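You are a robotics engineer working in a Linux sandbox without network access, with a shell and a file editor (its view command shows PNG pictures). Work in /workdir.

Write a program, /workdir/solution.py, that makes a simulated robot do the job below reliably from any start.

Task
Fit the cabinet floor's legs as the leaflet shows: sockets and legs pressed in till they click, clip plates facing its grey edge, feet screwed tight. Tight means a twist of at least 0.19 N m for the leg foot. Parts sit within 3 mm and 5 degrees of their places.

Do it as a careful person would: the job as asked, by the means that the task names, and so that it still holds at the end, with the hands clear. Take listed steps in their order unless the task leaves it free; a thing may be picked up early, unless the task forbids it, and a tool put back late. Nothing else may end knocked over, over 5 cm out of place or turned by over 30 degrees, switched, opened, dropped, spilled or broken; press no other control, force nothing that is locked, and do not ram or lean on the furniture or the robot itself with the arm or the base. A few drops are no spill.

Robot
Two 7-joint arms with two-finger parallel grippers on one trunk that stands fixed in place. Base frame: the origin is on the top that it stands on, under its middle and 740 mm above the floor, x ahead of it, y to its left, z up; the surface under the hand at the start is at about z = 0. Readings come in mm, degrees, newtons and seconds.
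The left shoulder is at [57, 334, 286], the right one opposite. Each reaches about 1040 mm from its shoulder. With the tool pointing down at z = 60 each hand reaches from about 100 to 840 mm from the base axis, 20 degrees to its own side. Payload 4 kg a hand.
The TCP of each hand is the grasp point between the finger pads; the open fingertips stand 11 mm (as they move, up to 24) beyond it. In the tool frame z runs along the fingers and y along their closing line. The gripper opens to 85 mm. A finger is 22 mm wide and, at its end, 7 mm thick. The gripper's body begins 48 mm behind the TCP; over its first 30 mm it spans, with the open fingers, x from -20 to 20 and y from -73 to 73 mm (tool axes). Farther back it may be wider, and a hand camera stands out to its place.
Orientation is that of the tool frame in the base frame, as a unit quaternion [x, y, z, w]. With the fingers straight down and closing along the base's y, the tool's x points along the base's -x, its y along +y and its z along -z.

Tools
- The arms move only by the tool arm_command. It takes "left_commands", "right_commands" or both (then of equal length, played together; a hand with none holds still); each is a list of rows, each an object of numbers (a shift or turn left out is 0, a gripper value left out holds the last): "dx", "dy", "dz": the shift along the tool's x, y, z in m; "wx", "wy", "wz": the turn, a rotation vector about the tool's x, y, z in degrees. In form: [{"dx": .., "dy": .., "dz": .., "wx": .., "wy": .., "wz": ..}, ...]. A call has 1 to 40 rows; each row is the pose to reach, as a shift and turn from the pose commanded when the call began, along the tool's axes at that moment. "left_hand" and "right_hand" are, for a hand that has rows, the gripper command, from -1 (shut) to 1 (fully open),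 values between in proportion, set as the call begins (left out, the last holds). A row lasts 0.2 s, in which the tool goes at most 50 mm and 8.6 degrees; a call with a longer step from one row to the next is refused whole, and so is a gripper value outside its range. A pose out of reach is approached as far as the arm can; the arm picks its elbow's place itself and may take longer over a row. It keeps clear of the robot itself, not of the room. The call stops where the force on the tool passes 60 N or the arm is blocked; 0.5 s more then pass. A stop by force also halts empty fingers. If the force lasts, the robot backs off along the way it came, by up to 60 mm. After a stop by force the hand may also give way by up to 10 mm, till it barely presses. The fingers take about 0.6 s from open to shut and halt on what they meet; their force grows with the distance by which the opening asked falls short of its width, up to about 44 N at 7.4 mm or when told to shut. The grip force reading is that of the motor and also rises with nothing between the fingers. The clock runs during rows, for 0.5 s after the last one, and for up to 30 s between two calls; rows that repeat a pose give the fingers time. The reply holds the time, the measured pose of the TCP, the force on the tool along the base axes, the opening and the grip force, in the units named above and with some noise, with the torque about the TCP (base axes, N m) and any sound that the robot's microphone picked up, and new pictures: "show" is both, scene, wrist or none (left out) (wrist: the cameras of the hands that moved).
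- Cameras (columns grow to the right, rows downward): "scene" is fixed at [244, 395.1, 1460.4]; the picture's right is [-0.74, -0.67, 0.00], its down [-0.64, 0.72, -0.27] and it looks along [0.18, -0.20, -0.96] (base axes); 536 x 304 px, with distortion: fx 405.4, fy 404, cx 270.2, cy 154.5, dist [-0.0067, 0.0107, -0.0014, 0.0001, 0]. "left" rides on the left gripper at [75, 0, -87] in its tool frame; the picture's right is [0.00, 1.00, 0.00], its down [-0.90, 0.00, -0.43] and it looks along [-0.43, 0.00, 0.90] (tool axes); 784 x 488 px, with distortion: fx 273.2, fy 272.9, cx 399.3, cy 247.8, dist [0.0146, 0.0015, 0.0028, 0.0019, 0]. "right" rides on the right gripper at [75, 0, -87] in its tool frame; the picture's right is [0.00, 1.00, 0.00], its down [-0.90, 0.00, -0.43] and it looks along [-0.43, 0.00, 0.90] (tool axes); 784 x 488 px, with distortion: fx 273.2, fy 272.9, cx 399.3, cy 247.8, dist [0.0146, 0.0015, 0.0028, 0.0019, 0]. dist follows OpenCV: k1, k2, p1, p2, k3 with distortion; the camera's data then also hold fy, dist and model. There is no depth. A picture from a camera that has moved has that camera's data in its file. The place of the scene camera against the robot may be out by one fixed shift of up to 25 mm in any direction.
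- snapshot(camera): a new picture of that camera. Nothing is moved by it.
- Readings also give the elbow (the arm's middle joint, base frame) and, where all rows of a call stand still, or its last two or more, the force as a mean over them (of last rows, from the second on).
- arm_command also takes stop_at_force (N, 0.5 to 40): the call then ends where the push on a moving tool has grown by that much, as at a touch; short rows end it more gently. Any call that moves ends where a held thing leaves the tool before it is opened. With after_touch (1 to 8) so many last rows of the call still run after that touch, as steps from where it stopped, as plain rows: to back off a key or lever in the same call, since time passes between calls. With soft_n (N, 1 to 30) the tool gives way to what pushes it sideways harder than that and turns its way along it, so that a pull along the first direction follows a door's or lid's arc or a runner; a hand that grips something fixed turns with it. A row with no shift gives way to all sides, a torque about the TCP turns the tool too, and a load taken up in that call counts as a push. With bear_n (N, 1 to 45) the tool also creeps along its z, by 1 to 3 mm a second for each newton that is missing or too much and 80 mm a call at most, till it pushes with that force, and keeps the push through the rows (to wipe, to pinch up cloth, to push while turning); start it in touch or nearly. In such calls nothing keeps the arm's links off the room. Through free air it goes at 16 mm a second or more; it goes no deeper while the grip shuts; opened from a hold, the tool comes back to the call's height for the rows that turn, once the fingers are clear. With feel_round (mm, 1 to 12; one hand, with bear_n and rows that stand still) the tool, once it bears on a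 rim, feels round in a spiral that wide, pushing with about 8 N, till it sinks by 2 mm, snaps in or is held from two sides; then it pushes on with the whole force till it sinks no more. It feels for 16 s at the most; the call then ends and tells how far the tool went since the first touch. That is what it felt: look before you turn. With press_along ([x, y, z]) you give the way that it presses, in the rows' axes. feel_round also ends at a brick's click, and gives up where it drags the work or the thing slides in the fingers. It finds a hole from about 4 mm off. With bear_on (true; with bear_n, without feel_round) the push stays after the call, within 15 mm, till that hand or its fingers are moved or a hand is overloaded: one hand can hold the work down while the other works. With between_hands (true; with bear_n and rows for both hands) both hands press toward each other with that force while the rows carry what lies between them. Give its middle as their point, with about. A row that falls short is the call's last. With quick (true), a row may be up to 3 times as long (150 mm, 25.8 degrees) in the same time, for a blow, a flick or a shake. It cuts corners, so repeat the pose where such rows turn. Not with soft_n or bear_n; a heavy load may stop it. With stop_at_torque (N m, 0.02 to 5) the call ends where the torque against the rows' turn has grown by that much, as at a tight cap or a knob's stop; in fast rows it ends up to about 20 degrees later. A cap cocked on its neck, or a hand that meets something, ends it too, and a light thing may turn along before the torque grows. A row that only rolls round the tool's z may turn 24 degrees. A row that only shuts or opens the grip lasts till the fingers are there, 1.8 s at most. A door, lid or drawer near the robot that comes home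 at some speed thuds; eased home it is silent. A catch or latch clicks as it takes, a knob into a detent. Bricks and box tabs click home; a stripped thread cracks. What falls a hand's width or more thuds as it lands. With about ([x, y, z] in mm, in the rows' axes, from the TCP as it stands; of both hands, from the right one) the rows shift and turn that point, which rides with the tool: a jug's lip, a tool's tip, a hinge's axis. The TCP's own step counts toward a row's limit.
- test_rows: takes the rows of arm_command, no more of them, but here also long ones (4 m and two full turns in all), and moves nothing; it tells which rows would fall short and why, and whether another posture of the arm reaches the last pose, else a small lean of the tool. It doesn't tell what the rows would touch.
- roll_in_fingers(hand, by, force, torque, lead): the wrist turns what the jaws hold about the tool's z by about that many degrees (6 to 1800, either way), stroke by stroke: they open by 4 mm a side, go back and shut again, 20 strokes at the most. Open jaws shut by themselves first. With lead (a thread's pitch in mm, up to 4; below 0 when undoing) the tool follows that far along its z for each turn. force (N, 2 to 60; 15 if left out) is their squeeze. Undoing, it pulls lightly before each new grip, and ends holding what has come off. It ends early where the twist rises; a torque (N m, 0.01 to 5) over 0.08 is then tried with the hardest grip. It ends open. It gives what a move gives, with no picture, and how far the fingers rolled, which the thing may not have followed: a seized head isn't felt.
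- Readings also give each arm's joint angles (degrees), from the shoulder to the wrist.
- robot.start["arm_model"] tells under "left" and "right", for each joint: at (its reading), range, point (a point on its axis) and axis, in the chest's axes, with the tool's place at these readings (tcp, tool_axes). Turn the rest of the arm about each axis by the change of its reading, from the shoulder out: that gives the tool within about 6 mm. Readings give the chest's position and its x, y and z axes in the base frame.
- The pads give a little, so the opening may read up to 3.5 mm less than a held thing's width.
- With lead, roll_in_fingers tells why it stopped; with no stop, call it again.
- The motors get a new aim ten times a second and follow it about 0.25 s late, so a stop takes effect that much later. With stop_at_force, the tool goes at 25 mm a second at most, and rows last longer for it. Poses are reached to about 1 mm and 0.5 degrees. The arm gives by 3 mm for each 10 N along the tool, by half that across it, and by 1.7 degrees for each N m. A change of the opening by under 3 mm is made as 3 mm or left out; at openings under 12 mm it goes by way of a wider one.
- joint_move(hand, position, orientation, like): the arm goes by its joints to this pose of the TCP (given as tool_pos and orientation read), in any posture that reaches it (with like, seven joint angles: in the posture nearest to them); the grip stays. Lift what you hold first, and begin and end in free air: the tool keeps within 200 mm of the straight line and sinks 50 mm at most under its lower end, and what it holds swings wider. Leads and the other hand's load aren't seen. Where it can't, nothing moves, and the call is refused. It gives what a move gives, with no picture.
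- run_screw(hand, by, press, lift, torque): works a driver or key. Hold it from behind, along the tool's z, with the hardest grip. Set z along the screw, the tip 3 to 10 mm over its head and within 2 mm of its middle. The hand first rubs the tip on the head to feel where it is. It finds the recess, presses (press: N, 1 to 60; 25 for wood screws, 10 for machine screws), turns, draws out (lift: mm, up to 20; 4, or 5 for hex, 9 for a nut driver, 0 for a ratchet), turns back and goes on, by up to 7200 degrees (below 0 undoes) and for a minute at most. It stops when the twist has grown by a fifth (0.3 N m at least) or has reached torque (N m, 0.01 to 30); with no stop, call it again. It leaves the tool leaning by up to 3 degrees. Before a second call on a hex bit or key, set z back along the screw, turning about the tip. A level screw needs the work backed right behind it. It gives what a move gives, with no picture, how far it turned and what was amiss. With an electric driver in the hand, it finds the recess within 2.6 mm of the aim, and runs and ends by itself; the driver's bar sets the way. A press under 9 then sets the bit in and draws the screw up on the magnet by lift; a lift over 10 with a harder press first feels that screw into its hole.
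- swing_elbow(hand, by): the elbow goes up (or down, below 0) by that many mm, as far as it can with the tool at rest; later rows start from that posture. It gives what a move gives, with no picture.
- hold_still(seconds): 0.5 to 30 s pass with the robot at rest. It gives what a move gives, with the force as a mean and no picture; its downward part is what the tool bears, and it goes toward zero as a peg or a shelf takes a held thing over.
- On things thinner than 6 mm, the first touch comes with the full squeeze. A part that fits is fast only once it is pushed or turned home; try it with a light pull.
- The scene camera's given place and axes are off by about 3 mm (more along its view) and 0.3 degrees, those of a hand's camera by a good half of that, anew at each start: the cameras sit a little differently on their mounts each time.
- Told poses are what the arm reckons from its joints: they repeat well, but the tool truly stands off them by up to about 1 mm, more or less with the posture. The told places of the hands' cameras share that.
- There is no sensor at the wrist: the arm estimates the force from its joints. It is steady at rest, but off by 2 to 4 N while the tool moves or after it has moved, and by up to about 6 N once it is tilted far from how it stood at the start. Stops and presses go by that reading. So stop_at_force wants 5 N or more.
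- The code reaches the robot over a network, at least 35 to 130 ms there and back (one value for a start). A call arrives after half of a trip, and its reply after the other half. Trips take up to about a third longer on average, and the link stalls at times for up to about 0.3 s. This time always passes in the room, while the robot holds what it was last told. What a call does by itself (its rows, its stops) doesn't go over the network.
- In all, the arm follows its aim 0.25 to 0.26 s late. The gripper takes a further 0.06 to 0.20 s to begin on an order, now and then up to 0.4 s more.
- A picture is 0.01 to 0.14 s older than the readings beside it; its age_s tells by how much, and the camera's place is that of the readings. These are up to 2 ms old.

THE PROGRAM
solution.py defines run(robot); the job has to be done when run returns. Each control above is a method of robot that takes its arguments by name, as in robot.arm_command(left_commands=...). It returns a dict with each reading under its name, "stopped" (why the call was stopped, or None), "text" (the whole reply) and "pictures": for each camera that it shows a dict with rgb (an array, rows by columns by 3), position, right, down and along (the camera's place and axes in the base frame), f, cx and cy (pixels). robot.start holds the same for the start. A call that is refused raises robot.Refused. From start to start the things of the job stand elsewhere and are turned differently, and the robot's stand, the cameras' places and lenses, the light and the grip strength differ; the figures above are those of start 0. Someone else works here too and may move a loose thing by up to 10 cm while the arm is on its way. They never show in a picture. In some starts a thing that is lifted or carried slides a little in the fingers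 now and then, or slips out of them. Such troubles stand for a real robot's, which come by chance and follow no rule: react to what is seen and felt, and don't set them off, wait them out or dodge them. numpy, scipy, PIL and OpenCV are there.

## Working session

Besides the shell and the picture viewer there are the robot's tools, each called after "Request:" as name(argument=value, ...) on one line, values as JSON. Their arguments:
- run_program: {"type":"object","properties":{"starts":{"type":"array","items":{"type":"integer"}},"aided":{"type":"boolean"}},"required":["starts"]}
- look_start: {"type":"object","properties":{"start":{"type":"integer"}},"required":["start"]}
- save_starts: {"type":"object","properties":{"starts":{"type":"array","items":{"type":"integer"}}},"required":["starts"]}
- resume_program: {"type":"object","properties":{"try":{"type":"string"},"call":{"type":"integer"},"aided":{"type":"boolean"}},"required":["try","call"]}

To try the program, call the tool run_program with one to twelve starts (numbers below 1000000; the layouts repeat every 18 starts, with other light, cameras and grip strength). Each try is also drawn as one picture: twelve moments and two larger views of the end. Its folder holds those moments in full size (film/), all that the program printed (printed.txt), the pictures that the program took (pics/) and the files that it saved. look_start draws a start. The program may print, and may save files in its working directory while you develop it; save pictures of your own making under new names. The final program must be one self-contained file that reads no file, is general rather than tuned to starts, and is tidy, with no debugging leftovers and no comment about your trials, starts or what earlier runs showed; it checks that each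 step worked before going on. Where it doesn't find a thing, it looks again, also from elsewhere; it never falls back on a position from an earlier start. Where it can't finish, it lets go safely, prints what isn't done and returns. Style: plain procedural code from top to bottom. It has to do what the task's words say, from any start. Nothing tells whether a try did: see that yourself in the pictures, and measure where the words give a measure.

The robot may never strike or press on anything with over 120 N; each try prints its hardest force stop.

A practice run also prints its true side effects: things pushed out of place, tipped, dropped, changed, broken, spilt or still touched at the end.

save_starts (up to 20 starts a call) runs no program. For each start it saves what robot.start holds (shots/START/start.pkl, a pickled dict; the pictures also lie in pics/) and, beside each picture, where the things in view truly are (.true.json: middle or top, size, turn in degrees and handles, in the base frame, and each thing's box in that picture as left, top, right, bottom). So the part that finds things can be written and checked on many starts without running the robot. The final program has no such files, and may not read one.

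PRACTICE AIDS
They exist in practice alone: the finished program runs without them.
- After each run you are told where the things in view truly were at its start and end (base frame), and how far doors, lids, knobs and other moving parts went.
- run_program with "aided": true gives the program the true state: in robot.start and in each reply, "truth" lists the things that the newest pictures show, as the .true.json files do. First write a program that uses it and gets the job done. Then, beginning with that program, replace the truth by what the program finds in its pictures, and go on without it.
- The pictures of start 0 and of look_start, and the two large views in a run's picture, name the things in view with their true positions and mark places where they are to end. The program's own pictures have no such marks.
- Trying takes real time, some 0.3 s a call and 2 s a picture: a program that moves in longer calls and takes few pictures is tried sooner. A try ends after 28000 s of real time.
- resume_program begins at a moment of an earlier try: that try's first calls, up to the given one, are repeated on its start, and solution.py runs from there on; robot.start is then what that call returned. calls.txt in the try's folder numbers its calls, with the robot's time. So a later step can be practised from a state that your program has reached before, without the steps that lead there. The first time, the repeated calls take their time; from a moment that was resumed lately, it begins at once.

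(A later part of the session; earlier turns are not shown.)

```bash
cd /workdir && cat src/f_look.py; sed -n 1,260p src/g_task.py
```

```text
# ---------------------------------------------------------------- looking round

def plainly_seen(cell, camera, points):
    """At which of these points on the table a part would show whole and from high enough."""
    eye = camera["pose"][:3, 3]
    corners = points[:, None] * [1, 1, 0] + grid([-35, 35], [-35, 35], 20).reshape(-1, 3)
    fitted = [part for part in cell["parts"] if part["hole"] is not None]
    return in_view(cell, camera, corners, 8.0, fitted).all(1) & (length(points - eye) < 1.5 * eye[2])


def look_at(cell, points, weights, distance, hands=HANDS):
    """Take a hand to where its camera sees most of these points; gives that hand, or None."""
    random, count, views = cell["random"], 240, []
    bearings = random.uniform(0, 360, count)
    tools = (turn(2, bearings) @ turn(1, 180 + 32 * random.uniform(0, 1, count) ** 2)
             @ turn(2, random.uniform(0, 360, count)) @ shift(0, 0, -distance))
    aims = points[random.choice(len(points), (count, 2), p=weights / weights.sum())]
    tools[:, :3, 3] += aims[:, 0] + np.clip((aims[:, 1] - aims[:, 0]) / 2, -120, 120)
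    for hand in hands:
        other, camera = HANDS[hand == "left"], cell["cameras"][hand]
        numbers, joints, costs = postures(cell, hand, tools[:, None], (0,))
        fixed = np.vstack([MAST, robot_spheres(cell, other, cell["rest"][other])])
        free = clearance(cell, hand, joints[:, 0], load_spheres(cell, hand), floor=60.0) > 35
        for number, posture, cost in list(zip(numbers[free], joints[free, 0], costs[free]))[:70]:
            spheres = np.vstack([fixed, robot_spheres(cell, hand, posture)])
            there = dict(camera, pose=tools[number] @ camera["pose"], spheres=spheres)
            gain = weights @ plainly_seen(cell, there, points)
            cost += 0.3 * travel_cost(joints_now(cell, hand), posture) + 40 * (cell["busy"] not in (hand, None))
            views.append((gain / (250 + cost), hand, posture))
    for gain, hand, posture in sorted(views, key=lambda view: -view[0])[:4]:
        if gain > 0 and go_to(cell, hand, posture):
            return hand
    return None


def board_points(cell, back=0.0, side=0.0):
    """Points on the table under the board, and that far behind it and to its sides."""
    xs, ys = np.arange(BOARD_X[0] - back, BOARD_X[1] + 1, 38), np.linspace(BOARD_Y[0] - side, BOARD_Y[1] + side, 11)
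    return carry(cell["board"], grid(xs, ys, 0).reshape(-1, 3))


def locate_board(cell):
    """Find the board from high above, which of its edges is the grey one, and the leaflet behind it.

    The looks begin where the scene camera shows the board, else under the hands, and widen from there.
    Gives the hand that looked and its picture, or nothing.
    """
    front_known = cell["leaflet"] is not None
    if cell["board"] is None:
        under_hands = np.mean([tool_now(cell, hand)[:2, 3] for hand in HANDS], axis=0)
        cell["board"] = (find_board(cell, take_picture(cell, "scene"), under_hands) + [shift(*under_hands)])[0]
    for attempt in range(10):
        behind = front_known and cell["leaflet"] is None
        points = board_points(cell, 230.0 * behind, 40.0 + 80 * behind + 20 * attempt)
        hand = look_at(cell, points, np.ones(len(points)), 390)
        if hand is None:
            continue
        picture = take_picture(cell, hand)
        poses = find_board(cell, picture, cell["board"][:3, 3])
        if not poses:
            continue
        merits = [pose[:3, 0] @ cell["board"][:3, 0] if front_known else front_merit(cell, picture, pose)
                  for pose in poses]
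        move_board(cell, poses[int(np.argmax(merits))])
        if refit_board(cell, picture) and abs(merits[0] - merits[1]) > 0.15:
            front_known = True
            if cell["leaflet"] is None:
                cell["leaflet"] = find_leaflet(cell, picture)
            if cell["leaflet"] is not None:
                return hand, picture
    return None, None


def board_in_place(cell, picture):
    """Fit the board to a close picture, unless the hand hides it. Where that fails, find it anew from above."""
    just_found = cell["located"] >= cell["rounds"] - 1
    if len(board_edges(cell, picture)) < 40 or refit_board(cell, picture) or just_found:
        return True
    cell["located"] = cell["rounds"]
    locate_board(cell)
    return False


def calibrate(cell, hand):
    """Find how a hand's camera truly sits, from the board seen with the hand turned three ways."""
    points, views = board_points(cell), []
    if look_at(cell, points, np.exp(-(length(points - points.mean(0)) / 90) ** 2), 200, (hand,)) is None:
        return
    posture = joints_now(cell, hand)
    for roll in np.array([125.0, 0.0, -125.0]) * (1 if posture[6] > 0 else -1):
        posture[6] = roll
        if clearance(cell, hand, posture, load_spheres(cell, hand))[0] > 20 and go_to(cell, hand, posture):
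            views.append(take_picture(cell, hand))
    if len(views) < 2 or not refit_board(cell, views[0]):
        return
    for _ in range(2):
        motion, mount, share = fit_edges([(picture, board_edges(cell, picture)) for picture in views], cell["board"],
                                         (2.5, 2.5, 0.3, 0.1, 0.1, 0.3), (1.5, 1.5, 2.5, 0.25, 0.25, 0.25))
        if share > 0.6:
            move_board(cell, motion @ cell["board"])
            cell["mount"][hand] = cell["mount"][hand] @ mount
            for picture in views:
                picture["pose"] = picture["pose"] @ mount


def loose_parts(cell, kind=None):
    return [part for part in cell["parts"] if part["hole"] is None and kind in (None, part["kind"])]


def forget(cell, part):
    cell["parts"] = [other for other in cell["parts"] if other is not part]


def search_anew(cell, near):
    """All of the table counts as not yet seen, and most of all what is near this point."""
    points = carry(cell["board"], grid(np.arange(-400, 401, 50), np.arange(-700, 701, 50), 0).reshape(-1, 3))
    reach = np.min([length(points - arm["points"][0] * [1, 1, 0]) for arm in cell["arms"].values()], axis=0)
    cell["unseen"] = points[(reach > 70) & (reach < 1000) & (leaflet_distance(cell, points) > 10)
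                            & (wall_distance(cell, points) > 0)]
    cell["focus"] = np.array(near)


def note_parts(cell, picture, near, half):
    """Bring what is known of the loose parts round a place up to what this picture shows."""
    used = [part["kind"] for part in all_parts(cell) if part["hole"] is not None or "in_hand" in part]
    found = find_parts(cell, picture, near, half, [kind for kind in PLACES if used.count(kind) < len(PLACES[kind])])
    for part in loose_parts(cell):
        place, again = middle(part), settled(cell, picture, part)
        rivals = [new for new in found if length(middle(new) - place) < 35]
        found = [new for new in found if length(middle(new) - place) >= 35]
        if again["share"] > max([new["share"] + 0.1 for new in rivals], default=0.75):
            rivals = [again]
        if any(length(middle(new) - place) > 8 or new["range"] - 80 < part["range"] for new in rivals):
            forget(cell, part)
            found += rivals
        elif not rivals and np.abs(place - near)[:2].max() < half - 40 and plainly_seen(cell, picture, place[None])[0]:
            forget(cell, part)
            search_anew(cell, place)
    cell["parts"] += found
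    fitted = [part for part in cell["parts"] if part["hole"] is not None]
    for part in loose_parts(cell):
        if any(part_distance(other, middle(part)) < 6 for other in fitted):
            forget(cell, part)
    unseen = cell["unseen"]
    cell["unseen"] = unseen[~(plainly_seen(cell, picture, unseen) & (np.abs(unseen - near)[:, :2].max(1) < half - 40))]


def seen_again(cell, hand, part):
    """The part as the hand's camera shows it now; nothing if it is not where it was."""
    place, part["range"] = middle(part), np.inf
    note_parts(cell, take_picture(cell, hand), place, 220)
    forget(cell, part)
    for seen in loose_parts(cell, part["kind"]):
        if length(middle(seen) - place) < 15:
            return seen
    search_anew(cell, place)
    return None


def find_missing(cell):
    """Look over the table till all parts are known, or no place is left to look at."""
    for _ in range(12):
        known = [part["kind"] for part in all_parts(cell)]
        if len(cell["unseen"]) == 0 or all(known.count(kind) >= len(PLACES[kind]) for kind in PLACES):
            return
        hand = look_at(cell, cell["unseen"], 1 / (1 + (length(cell["unseen"] - cell["focus"]) / 330) ** 4), 340)
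        if hand is None:
            break
        picture = take_picture(cell, hand)
        board_in_place(cell, picture)
        note_parts(cell, picture, picture["pose"][:3, 3], 560)
    cell["unseen"] = cell["unseen"][:0]


# ---------------------------------------------------------------- picking up and putting in

def grips(kind, upside_down=False):
    """The ways to hold a part, the best first: how awkward each is, the tool's pose in the part's frame, the width.

    The fingers always close across the part's axis; the tool leans from that axis.
    """
    width, low, depth = (UPSIDE_DOWN_GRIPS if upside_down else GRIPS)[kind]
    own = shift(0, 0, SHAPES[kind][-1][2]) @ turn(0, 180) if upside_down else np.eye(4)
    holds, ways = [(0, own @ shift(0, 0, low), width)], []
    if kind == "leg":
        holds.append((200, own @ shift(0, 0, 3), width))
    if kind == "clip":
        across, along = holds[0][1], shift(PLATE_FACE - CLIP_LENGTH / 2, 0, low)
        holds = [(30 * (about % 180 > 0), turn(2, about) @ across, width) for about in (0, 180, 25, -25, 155, -155)]
        holds += [(40, along @ turn(2, about), CLIP_LENGTH) for about in (90, -90)]
    for cost, hold, width in holds:
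        for lean in (0, 15, 30, 45, 60, 90, 110, 130):
            rise = depth * abs(np.cos(np.radians(lean))) + 11 * np.sin(np.radians(lean))
            ways += [(cost + 4 * abs(lean - 45 * (kind == "leg")),
                      hold @ shift(0, 0, rise) @ turn(1, 180 + signed) @ shift(0, 0, depth - finger_tip(width)), width)
                     for signed in {lean, -lean}]
    return sorted(ways, key=lambda way: way[0])


def alike(kind, pose, step=15):
    """The poses in which a part fills the same room, with its y level; a clip is the same either face up."""
    upright = abs(pose[2, 2]) > 0.9
    if kind == "clip":
        return np.array([pose] + [pose @ shift(0, 0, SHAPES[kind][0][2]) @ turn(0, 180)] * (not upright))
    return pose @ turn(2, np.arange(0, 360, step if upright else 180))


def nearest_tool(cell, hand, tools):
    """Of these poses, the one turned most like the tool, and by how much it differs."""
    traces = (tools[:, :3, :3] * tool_now(cell, hand)[:3, :3]).sum((1, 2))
    return tools[np.argmax(traces)], np.degrees(np.arccos(np.clip((traces.max() - 1) / 2, -1, 1)))


def approach(tools):
    """For grasping poses, the stacks that lead to them from over the part and lift it."""
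    tools = tools[tools[:, 2, 2] < -0.45]
    stacks = np.stack([tools] * 4, axis=1)
    back = UP - tools[:, :3, 2]
    stacks[:, :3, :3, 3] += np.array([85, 35, 0])[:, None] * (back / length(back)[:, None])[:, None]
    stacks[:, 3, 2, 3] += 75
    return stacks


def place_of(cell, hole, height):
    return cell["board"] @ shift(*HOLES[hole], height)


def stacked_in(cell, hole):
    return [part for part in cell["parts"] if hole is not None and part["hole"] == hole]


def goals_for(cell, kind, holes):
    """Where a part may go, by preference: to a hole, or else onto the board to be taken anew.

    Each goal is a hole or None, the part's poses there, and how high over them to begin. Tightening a
    foot shifts the board a little, so the feet begin nearest to an arm's column, where reach is scarcest.
    """
    meets, _, home = HEIGHTS[kind]
    holes = [hole for hole in holes
             if all(part_distance(part, place_of(cell, hole, meets)[:3, 3]) > 30 for part in loose_parts(cell))]
    columns = np.array([arm["points"][0] for arm in cell["arms"].values()])
    holes.sort(key=lambda hole: length(place_of(cell, hole, 0)[:3, 3] - columns).min())
    goals = [(hole, alike(kind, place_of(cell, hole, home)), meets - home + 50) for hole in holes]
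    choices = [[goal] for goal in goals] if kind == "foot" else [goals]
    spots = [cell["board"] @ shift(0, y, BOARD_TOP) for y in (0, -45, 45)]
    taken = [middle(part) for part in loose_parts(cell)]
    spots = [spot for spot in spots if not any(30 < length(place - spot[:3, 3]) < 90 for place in taken)]
    for rest in RESTS[kind][:2]:
        poses = turn(2, np.arange(0, 360, 15))[:, None] @ alike(kind, resting(kind, *rest), 180)
        choices.append([(None, spot @ poses.reshape(-1, 4, 4), 80.0) for spot in spots])
    return choices


def plan_put(cell, hand, goals, in_hand, width):
    """The easiest of these goals for a part held so: its cost, the stack, its first joints, the goal."""
    plans, spheres = [(np.inf, None, None, None)], hand_spheres(width + 16)
    swept = np.vstack([spheres, hand_spheres(width + 2)])
    for goal in goals:
        tools, stacked = goal[1] @ np.linalg.inv(in_hand), stacked_in(cell, goal[0])
        tools = tools[tools[:, 2, 2] < -0.45]
        for part in stacked:
            tools = tools[(part_distance(part, carry(tools, swept[:, :3])) > swept[:, 3]).all(1)]
        stacks = np.stack([shift(0, 0, goal[2]) @ tools, tools], axis=1)
        plans.append(best_posture(cell, hand, stacks, spheres, stacked) + (goal,))
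    return min(plans, key=lambda plan: plan[0])


def plan_pick(cell, kind, holes):
    """Choose a part, a hand and a grip that also suit where the part has to go."""
    ways = sorted([(part,) + way for part in loose_parts(cell, kind) for way in grips(kind, part["pose"][2, 2] < -0.9)],
                  key=lambda way: way[1])
    for goals in goals_for(cell, kind, holes):
        best, puts = (np.inf,), {}
        for part, awkward, grip, width in ways:
            for hand in HANDS if best[0] > awkward + 60 else ():
                key = (hand, grip.tobytes())
                if puts.get(key) == np.inf:
                    continue
                stacks = approach(alike(kind, part["pose"]) @ grip)
                cost, _, joints = best_posture(cell, hand, stacks, hand_spheres(width + 16), [part])
                if awkward + cost < best[0]:
                    if key not in puts:
                        puts[key] = plan_put(cell, hand, goals, np.linalg.inv(grip), width)[0]
                    if awkward + cost + puts[key] < best[0]:
                        best = (awkward + cost + puts[key], hand, part, grip, width, joints)
        if best[0] < np.inf:
            return best[1:]
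    return None


def free_along(cell, hand, stack, skip):
    """Whether the hand has room at these poses, the arm keeping the posture that it has."""
    now = joints_now(cell, hand)
    joints = arm_joints(cell["arms"][hand], stack, now[2] * cell["arms"][hand]["sense"][2],
                        np.sign(now[5] * cell["arms"][hand]["sense"][5]))
    spheres = hand_spheres(cell["now"][hand + "_finger_gap"])
    return np.isfinite(joints).all() and clearance(cell, hand, joints, spheres, skip).min() > -2


def pick_up(cell, hand, part, grip, width, joints):
    """Look at a part from close by, take it and lift it; tells whether it is in the hand."""
    kind = part["kind"]
    if not go_to(cell, hand, joints):
        return False
    set_gap(cell, hand, width + 16)
    part = seen_again(cell, hand, part)
    if part is None:
        return False
    grasp, turned = nearest_tool(cell, hand, alike(kind, part["pose"]) @ grip)
    part["pose"], stacks = grasp @ np.linalg.inv(grip), approach(grasp[None])
    if turned > 15 or len(stacks) == 0 or not free_along(cell, hand, stacks[0], [part]):
        return False
    over, near, _, lifted = stacks[0]
    if go_straight(cell, hand, shift(*(near[:3, 3] - over[:3, 3]) * 0.3) @ over) and go_straight(
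            cell, hand, grasp, 5.0, stop_at_force=10):
        lying = abs(part["pose"][2, 2]) < 0.9
        spread = (1.5, 1.5, 0.6, 0, 0, 2 * (lying or kind == "clip"))
        pose, share = refit_part(cell, take_picture(cell, hand), part, shift(*middle(part)), spread)
        if share > 0.45 and shuts_on(cell, hand, width, 0):
            forget(cell, part)
            part["in_hand"] = gripped(np.linalg.inv(tool_now(cell, hand)) @ pose, grip)
            part["width"], part["misses"], cell["held"][hand] = width, 0, part
            go_straight(cell, hand, lifted)
            return still_held(cell, hand)
        set_gap(cell, hand, width + 16)
    go_straight(cell, hand, over)
    part["range"] = np.inf
    return False


def gripped(in_hand, grip):
    """The closing fingers bring a part midway between them, with its axis along their faces."""
    axis = in_hand[:3, 2]
    flat = axis * [1, 0, 1] / length(axis * [1, 0, 1])
    turned = nudge(np.r_[0, 0, 0, np.degrees(np.cross(axis, flat))]) @ in_hand
    turned[:3, 3] = in_hand[0, 3], np.linalg.inv(grip)[1, 3], in_hand[2, 3]
    return turned


def give_up_on(cell, part, near):
    """A part is not where it should be, so it has to be looked for, lying any way up."""
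    forget(cell, part)
    cell["dropped"].add(part["kind"])
    search_anew(cell, near * [1, 1, 0])


def room_round(cell, part, moves):
    """How much room a loose part would have after each of these moves."""
    points = carry(part["pose"], part_spheres(part["kind"])[:, :3]) + moves[..., None, :]
    fixed = np.vstack([MAST] + [column_spheres(arm) for arm in cell["arms"].values()])
    rooms = [leaflet_distance(cell, points), sphere_distance(fixed, points)]
    rooms += [part_distance(other, points) for other in cell["parts"] if other is not part]
    if points[..., 2].min() < BOARD_TOP:
        rooms.append(board_distance(cell, points))
    return np.min(rooms, axis=(0, -1))


def strokes(part, move, level):
    """The stacks in which the shut fingertips come down behind a part to that level, and push it by this move."""
    spheres, way = hand_spheres(0), move / length(move)
    tools = np.concatenate([turn(2, bearing) @ turn(1, 180 + tilt) @ turn(2, np.arange(0, 360, 45))
                            for tilt in (0, 25, 50) for bearing in range(0, 360 if tilt else 30, 30)])
    tools[:, :3, 3] = middle(part) * [1, 1, 0] - carry(tools, [0, 0, finger_tip(0)])
    tools[:, 2, 3] += level - (carry(tools, spheres[:, :3])[..., 2] - spheres[:, 3]).min(1)
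    starts = np.stack([shift(*-back * way) @ tools for back in range(0, 90, 6)], axis=1)
    rooms = (part_distance(part, carry(starts, spheres[:, :3])) - spheres[:, 3]).min(-1)
    starts = starts[np.arange(len(tools)), np.argmax(rooms > 6, axis=1)][(rooms[:, 0] < -3) & (rooms[:, -1] > 6)]
    ahead = [shift(*share * (move + 9 * way)) @ starts for share in np.linspace(0, 1, 5)]
    return np.stack([shift(0, 0, 70) @ starts] + ahead, axis=1)


def shove(cell, part):
    """Push a part that cannot be taken to where it has more room or is nearer.

    The fingertips go just over the table, or else just over the board, which gets a part off the board's edge.
    """
    place, moves = middle(part), carry(turn(2, np.arange(0, 360, 15)), [[55, 0, 0], [30, 0, 0]]).reshape(-1, 3)
    rooms = np.minimum(room_round(cell, part, moves[:, None] * np.linspace(0, 1, 5)[:, None]), 60)
    merits = rooms[:, -1] - length(place + moves - cell["board"][:3, 3]) ** 2 / 2500
    merits += cell["random"].uniform(0, 2 * cell["setbacks"], len(moves))
    open_way = rooms.min(1) > min(rooms[0, 0] - 1, 10)
    for move in moves[open_way][np.argsort(-merits[open_way])][:16]:
        for level in (5, BOARD_TOP + 4):
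            plans = [best_posture(cell, hand, strokes(part, move, level), hand_spheres(0), [part]) + (hand,)
                     for hand in HANDS]
            cost, stack, joints, hand = min(plans, key=lambda plan: plan[0])
            if cost < np.inf:
                set_gap(cell, hand, 0)
                if go_to(cell, hand, joints):
                    if go_straight(cell, hand, stack[1], 5.0, stop_at_force=10):
                        go_straight(cell, hand, stack[-1], 4.0, stop_at_force=8)
                    draw_back(cell, hand, 70)
                give_up_on(cell, part, place)
                return


def take_next(cell, kind, holes):
    """Pick up a part of this kind; one that cannot be taken is looked at again, and then pushed clear."""
    find_missing(cell)
    plan, known = plan_pick(cell, kind, holes), loose_parts(cell, kind)
    if plan is not None and cell["setbacks"] % 6 < 5:
        return pick_up(cell, *plan)
    if not known:
        cell["searches"] += kind in cell["dropped"]
        cell["dropped"].add(kind)
        search_anew(cell, cell["board"][:3, 3])
        return False
    part = known[cell["setbacks"] % len(known)] if plan is None else plan[1]
    hand = look_at(cell, middle(part)[None], np.ones(1), 220)
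    seen = part if hand is None else seen_again(cell, hand, part)
    if seen is not None and seen["pose"][:3, 2] @ part["pose"][:3, 2] > 0.95:
        shove(cell, seen)
    return False


def still_held(cell, hand):
    part = cell["held"][hand]
    if part is not None and cell["now"][hand + "_finger_gap"] < part["width"] - 6:
        print("a %s slipped out of the fingers" % part["kind"])
        cell["held"][hand] = None
        give_up_on(cell, part, tool_now(cell, hand)[:3, 3])
    return cell["held"][hand] is not None


def check_hold(cell, hand, picture):
    """See whether the part has slid or turned in the fingers; the larger the change, the clearer it has to show."""
    part, tool = cell["held"][hand], tool_now(cell, hand)
    held, spin = tool @ part["in_hand"], part["kind"] == "clip"
    frame = tool @ turn(1, np.degrees(np.arctan2(part["in_hand"][0, 2], part["in_hand"][2, 2])))
    fits = [refit_part(cell, picture, dict(part, pose=held), frame, (0.7, 0.3, 0.7, 0, 0.6, spin))]
    for slide in (0 * UP, -9 * UP, -18 * UP, 9 * tool[:3, 2], 18 * tool[:3, 2]):
        slid = dict(part, pose=shift(*slide) @ held)
```

```bash
cd /workdir && sed -n 261,600p src/g_task.py
```

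```text
        pose, share = refit_part(cell, picture, slid, frame, (3.5, 0.3, 3.5, 0, 4, 4 * spin))
        fits.append((pose, share - 0.1 - length(slide) / 200))
    pose, share = max(fits, key=lambda fit: fit[1])
    if share > 0.42:
        part["in_hand"] = np.linalg.inv(tool) @ pose


def lower_face(cell, hand):
    return (tool_now(cell, hand) @ cell["held"][hand]["in_hand"])[2, 3]


def insert(cell, hand, seat):
    """Lower a part into or onto what takes it, feeling round if it lands on the rim; tells whether it is in."""
    kind = cell["held"][hand]["kind"]
    meets, loose, home = HEIGHTS[kind]
    lowest = home if kind == "clip" else loose

    def lands(force):
        touched = not go_up(cell, hand, lowest - 11 - lower_face(cell, hand), 2.0, stop_at_force=force)
        return still_held(cell, hand) and touched

    if not go_straight(cell, hand, shift(0, 0, meets + 7 - home) @ seat, 5.0, stop_at_force=10):
        return False
    free = push_now(cell, hand)
    if not lands(8):
        return False
    if lower_face(cell, hand) > (meets + loose) / 2:
        send(cell, "arm_command", **{hand + "_commands": [{}, {}]}, bear_n=8, feel_round=5,
             press_along=(-tool_now(cell, hand)[2, :3]).tolist())
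        for _ in range(5):
            if push_now(cell, hand) - free > 4:
                go_up(cell, hand, (push_now(cell, hand) - free) / 2.5)
        cell["aim"][hand] = tool_now(cell, hand)
        if not (still_held(cell, hand) and lands(8)):
            return False
    inside = lowest - 5 < lower_face(cell, hand) < min(loose + 6, (meets + loose) / 2)
    if inside and lower_face(cell, hand) > lowest + 15:
        lands(26)
    return inside


def put_down(cell, hand, holes):
    """Take what the hand holds to one of these holes, else onto the board, else back; tells whether it is in a hole."""
    part = cell["held"][hand]
    kind = part["kind"]
    for goals in goals_for(cell, kind, holes if part["misses"] < 3 else ()) + [[(None, part["pose"][None], 80.0)]]:
        _, _, joints, goal = plan_put(cell, hand, goals, part["in_hand"], part["width"])
        if goal is not None:
            break
    arrived = goal is not None and go_to(cell, hand, joints)
    if not still_held(cell, hand) or not arrived:
        part["misses"] += 1
        return False
    hole, poses, _ = goal
    before, picture = cell["board"], take_picture(cell, hand)
    check_hold(cell, hand, picture)
    if hole is not None and not board_in_place(cell, picture):
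        return False
    part["misses"] += 1
    poses = cell["board"] @ np.linalg.inv(before) @ poses
    seat, turned = nearest_tool(cell, hand, poses @ np.linalg.inv(part["in_hand"]))
    if turned > 12 or not free_along(cell, hand, seat[None], stacked_in(cell, hole)):
        return False
    cell["heard"], pose = "", seat @ part["in_hand"]
    if hole is None:
        if go_straight(cell, hand, shift(0, 0, 12) @ seat, 5.0, stop_at_force=10):
            go_up(cell, hand, -26, 2.0, stop_at_force=8)
    elif insert(cell, hand, seat) or not still_held(cell, hand):
        face = (tool_now(cell, hand) @ part["in_hand"])[2, 3]
        pose = place_of(cell, hole, min(HEIGHTS[kind][1:], key=lambda height: abs(height - face)))
    else:
        go_up(cell, hand, 50)
        return False
    cell["held"][hand] = None
    cell["parts"].append({"kind": kind, "pose": pose, "hole": hole, "home": False, "range": np.inf})
    let_go(cell, hand, part["width"])
    return hole is not None


# ---------------------------------------------------------------- pressing and screwing home

def stand_over(cell, part, gap, height, hands=HANDS):
    """Bring a hand upright over a fitted part, with room to go down to that height; gives the hand, or None.

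    Over a clip, the camera keeps to where the leg does not hide the plate.
    """
    rolls = np.arange(60, 301, 15) if part["kind"] == "clip" else np.arange(0, 360, 15)
    hole, upright, stacked = part["hole"], turn(2, rolls) @ turn(1, 180), stacked_in(cell, part["hole"])
    top = max(fitted["pose"][2, 3] + SHAPES[fitted["kind"]][-1][2] for fitted in stacked)
    for over in (top + 55, top + 38):
        stacks = np.stack([place_of(cell, hole, z) @ upright for z in (over, height)], axis=1)
        plans = [best_posture(cell, hand, stacks, hand_spheres(gap), stacked) + (hand,) for hand in hands]
        cost, _, joints, hand = min(plans, key=lambda plan: plan[0])
        if cost < np.inf:
            break
    if cost == np.inf or not go_to(cell, hand, joints) or not board_in_place(cell, take_picture(cell, hand)):
        return None
    set_gap(cell, hand, gap)
    centred, _ = nearest_tool(cell, hand, place_of(cell, hole, over - 8) @ upright)
    return hand if go_straight(cell, hand, centred) else None


def pressed_height(kind):
    """The tool's height with the fingertips on the top of a part that is home."""
    return HEIGHTS[kind][2] + SHAPES[kind][-1][2] + finger_tip(PRESS_GAPS[kind])


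def proud(cell, hand, kind):
    return tool_now(cell, hand)[2, 3] - pressed_height(kind)


def grip_fitted(cell, part):
    """Shut a hand's fingers on a part in its seat; gives that hand, its grip and the width held, or None."""
    goals = [(part["hole"], alike(part["kind"], part["pose"]), 100.0)]
    for _, grip, width in grips(part["kind"]):
        for hand in HANDS:
            _, stack, joints, goal = plan_put(cell, hand, goals, np.linalg.inv(grip), width)
            if goal is not None and go_to(cell, hand, joints):
                set_gap(cell, hand, width + 26)
                if go_straight(cell, hand, stack[1], 5.0, stop_at_force=10) and shuts_on(cell, hand, width, width - 8):
                    return hand, grip, width
                let_go(cell, hand, width)
                return None
    return None


def take_out(cell, part):
    """Lift a part that stands askew off its seat; it is to be laid down and taken anew."""
    hold = grip_fitted(cell, part)
    if hold is None:
        return
    hand, grip, width = hold
    if go_up(cell, hand, 70, 5.0, stop_at_force=25):
        forget(cell, part)
        cell["held"][hand] = dict(part, hole=None, in_hand=np.linalg.inv(grip), width=width, misses=3)
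    else:
        let_go(cell, hand, width)


def feel_top(cell, hand, part):
    """Set the fingertips on the part under them; tells whether it is there, and in its seat."""
    kind = part["kind"]
    _, loose, home = HEIGHTS[kind]
    touched = not go_up(cell, hand, -proud(cell, hand, kind) - 10, 3.0, stop_at_force=8)
    above = proud(cell, hand, kind)
    if touched and -5 < above < loose - home + 5:
        return True
    draw_back(cell, hand, 90)
    if touched and above > 0:
        part["pose"] = place_of(cell, part["hole"], home + above)
        take_out(cell, part)
    else:
        give_up_on(cell, part, middle(part))
    return False


def press_home(cell, part):
    """Press a part with the fingertips till it clicks, or a clip till it sits on the socket."""
    kind = part["kind"]
    if kind != "clip" and "snap" in cell["heard"]:
        return True
    hand = stand_over(cell, part, PRESS_GAPS[kind], pressed_height(kind))
    if hand is None:
        return False
    free, pressed = push_now(cell, hand), False
    if not feel_top(cell, hand, part):
        return False
    for _ in range(30):
        push = push_now(cell, hand) - free
        pressed = proud(cell, hand, kind) < (2.5 if push > 40 else 1.2) if kind == "clip" else "snap" in cell["heard"]
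        if pressed or push > 53 or not go_up(cell, hand, -np.clip((55 - push) / 3, 1.5, 6.0), 3.0, rest=1):
            break
    draw_back(cell, hand, 85 if kind == "clip" else 50)
    return pressed


def face_front(cell, part):
    """See from the hand that pressed a clip whether its plate faces the grey edge; if not, turn it on its leg."""
    hole, home = part["hole"], HEIGHTS["clip"][2]
    part["pose"], picture = place_of(cell, hole, home), take_picture(cell, cell["busy"])
    if not board_in_place(cell, picture):
        return False
    place = place_of(cell, hole, home)
    fits = [refit_part(cell, picture, dict(part, pose=place @ turn(2, off)), place, (0.4, 0.4, 0.6, 0, 0, 5))
            for off in (0, -15, 15)]
    pose = max(fits, key=lambda fit: fit[1])[0]
    askew = abs(wrap(heading(pose[:, 0]) - heading(place[:, 0])))
    hold = None if askew < 3 else grip_fitted(cell, dict(part, pose=pose))
    if hold is None:
        return askew < 4.5
    hand, grip, width = hold
    go_straight(cell, hand, place @ grip, 5.0, rest=2)
    let_go(cell, hand, width)
    return False


def screwing_room(cell, hand, part):
    """The least room for an arm as it turns a foot, its elbow swinging to either side."""
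    tools = place_of(cell, part["hole"], HEIGHTS["foot"][2]) @ turn(2, np.arange(0, 360, 30)) @ grips("foot")[0][1]
    joints = np.vstack([arm_joints(cell["arms"][hand], tools, swivel, 1) for swivel in (-60, 0, 60)])
    if not (joint_room(cell["arms"][hand], joints * [1, 1, 1, 1, 1, 1, 0]) > 3).all():
        return -np.inf
    return clearance(cell, hand, joints, hand_spheres(70), stacked_in(cell, part["hole"])).min()


def screw_home(cell, part):
    """Run a foot down its thread till the twist rises, and feel that it is down."""
    _, grip, width = grips("foot")[0]
    rooms = {hand: min(screwing_room(cell, hand, part), 25) for hand in HANDS}
    height = part["pose"][2, 3] + grip[2, 3]
    hand = stand_over(cell, part, width + 16, height, [hand for hand in HANDS if rooms[hand] == max(rooms.values())])
    if hand is None:
        return False
    stopped = None
    if (go_up(cell, hand, height - tool_now(cell, hand)[2, 3], 5.0, stop_at_force=10)
            and shuts_on(cell, hand, width, width - 8)):
        for _ in range(4):
            stopped = send(cell, "roll_in_fingers", hand=hand, by=1300, force=20, torque=TWIST, lead=PITCH)["stopped"]
            if stopped:
                break
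        cell["aim"][hand] = tool_now(cell, hand)
    set_gap(cell, hand, width + 16)
    draw_back(cell, hand, 40)
    set_gap(cell, hand, PRESS_GAPS["foot"])
    if not feel_top(cell, hand, part):
        return False
    above = proud(cell, hand, "foot")
    part["pose"] = place_of(cell, part["hole"], HEIGHTS["foot"][2] + max(above, 0))
    draw_back(cell, hand, 50)
    return "twist" in str(stopped) and above < 3


# ---------------------------------------------------------------- the job

def make_fast(cell, part):
    if part["kind"] == "foot":
        return screw_home(cell, part)
    return press_home(cell, part) and (part["kind"] != "clip" or face_front(cell, part))


def fit_all(cell, kind):
    """One of the leaflet's steps; gives the holes at which it is not done."""
    while True:
        placed = [part for part in cell["parts"] if part["kind"] == kind and part["hole"] is not None]
        loose = [part for part in placed if not part["home"]]
        holes = [hole for hole in PLACES[kind] if hole not in [part["hole"] for part in placed]]
        holding = [hand for hand in HANDS if cell["held"][hand] is not None]
        cell["rounds"] += 1
        if not (holes or loose) or cell["setbacks"] > 18 or cell["rounds"] > 180:
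            return holes + [part["hole"] for part in loose]
        if loose:
            part = loose[0]
            done = part["home"] = make_fast(cell, part)
            if done:
                part["pose"] = place_of(cell, part["hole"], HEIGHTS[kind][2])
                cell["setbacks"] = cell["searches"] = 0
        elif holding:
            done = put_down(cell, holding[0], holes)
        else:
            done = take_next(cell, kind, holes)
        cell["setbacks"] += not done


def empty_hand(cell, hand):
    """Lay down what a hand still holds: on the board or where it was taken, else right under the hand."""
    for _ in range(3):
        if cell["held"][hand] is not None:
            put_down(cell, hand, ())
    if cell["held"][hand] is not None:
        go_up(cell, hand, -tool_now(cell, hand)[2, 3], 5.0, stop_at_force=8)
        let_go(cell, hand, cell["held"][hand]["width"])
        cell["held"][hand] = None


def begin(robot):
    start = robot.start
    cell = {"robot": robot, "now": dict(start), "heard": "", "random": np.random.default_rng(0), "busy": None,
            "arms": {hand: arm_geometry(start, hand) for hand in HANDS}, "held": dict.fromkeys(HANDS),
            "mount": {name: np.eye(4) for name in HANDS + ("scene",)}, "cameras": {}, "aim": {}, "rest": {},
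            "board": None, "leaflet": None, "parts": [], "dropped": set(),
            "setbacks": 0, "searches": 0, "rounds": 0, "located": -np.inf}
    for hand in HANDS:
        camera, tool = camera_of(start["pictures"][hand]), tool_now(cell, hand)
        cell["cameras"][hand], cell["aim"][hand] = dict(camera, pose=np.linalg.inv(tool) @ camera["pose"]), tool
        go_up(cell, hand, max(LEAFLET_RISE + 95 - tool[2, 3], 1))
        cell["rest"][hand] = joints_now(cell, hand)
    return cell


def do_job(cell):
    for kind in PLACES:
        undone = fit_all(cell, kind)
        if undone:
            print("not done: the %s at %d of the holes, and the leaflet's later steps" % (kind, len(undone)))
            break
    else:
        print("done: sockets, legs, clips and feet are fitted")
    for hand in HANDS:
        empty_hand(cell, hand)
    if cell["busy"] is not None:
        go_to(cell, cell["busy"], rest_posture(cell, cell["busy"]))


def run(robot):
    cell = begin(robot)
    hand, picture = locate_board(cell)
    if hand is None:
        print("not done: the board or the leaflet was not found, so nothing is fitted")
        return
    search_anew(cell, cell["board"][:3, 3])
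    note_parts(cell, picture, picture["pose"][:3, 3], 560)
    for side in (hand, HANDS[hand == "left"]):
        fold_away(cell, side)
    for side in HANDS:
        calibrate(cell, side)
    do_job(cell)
```

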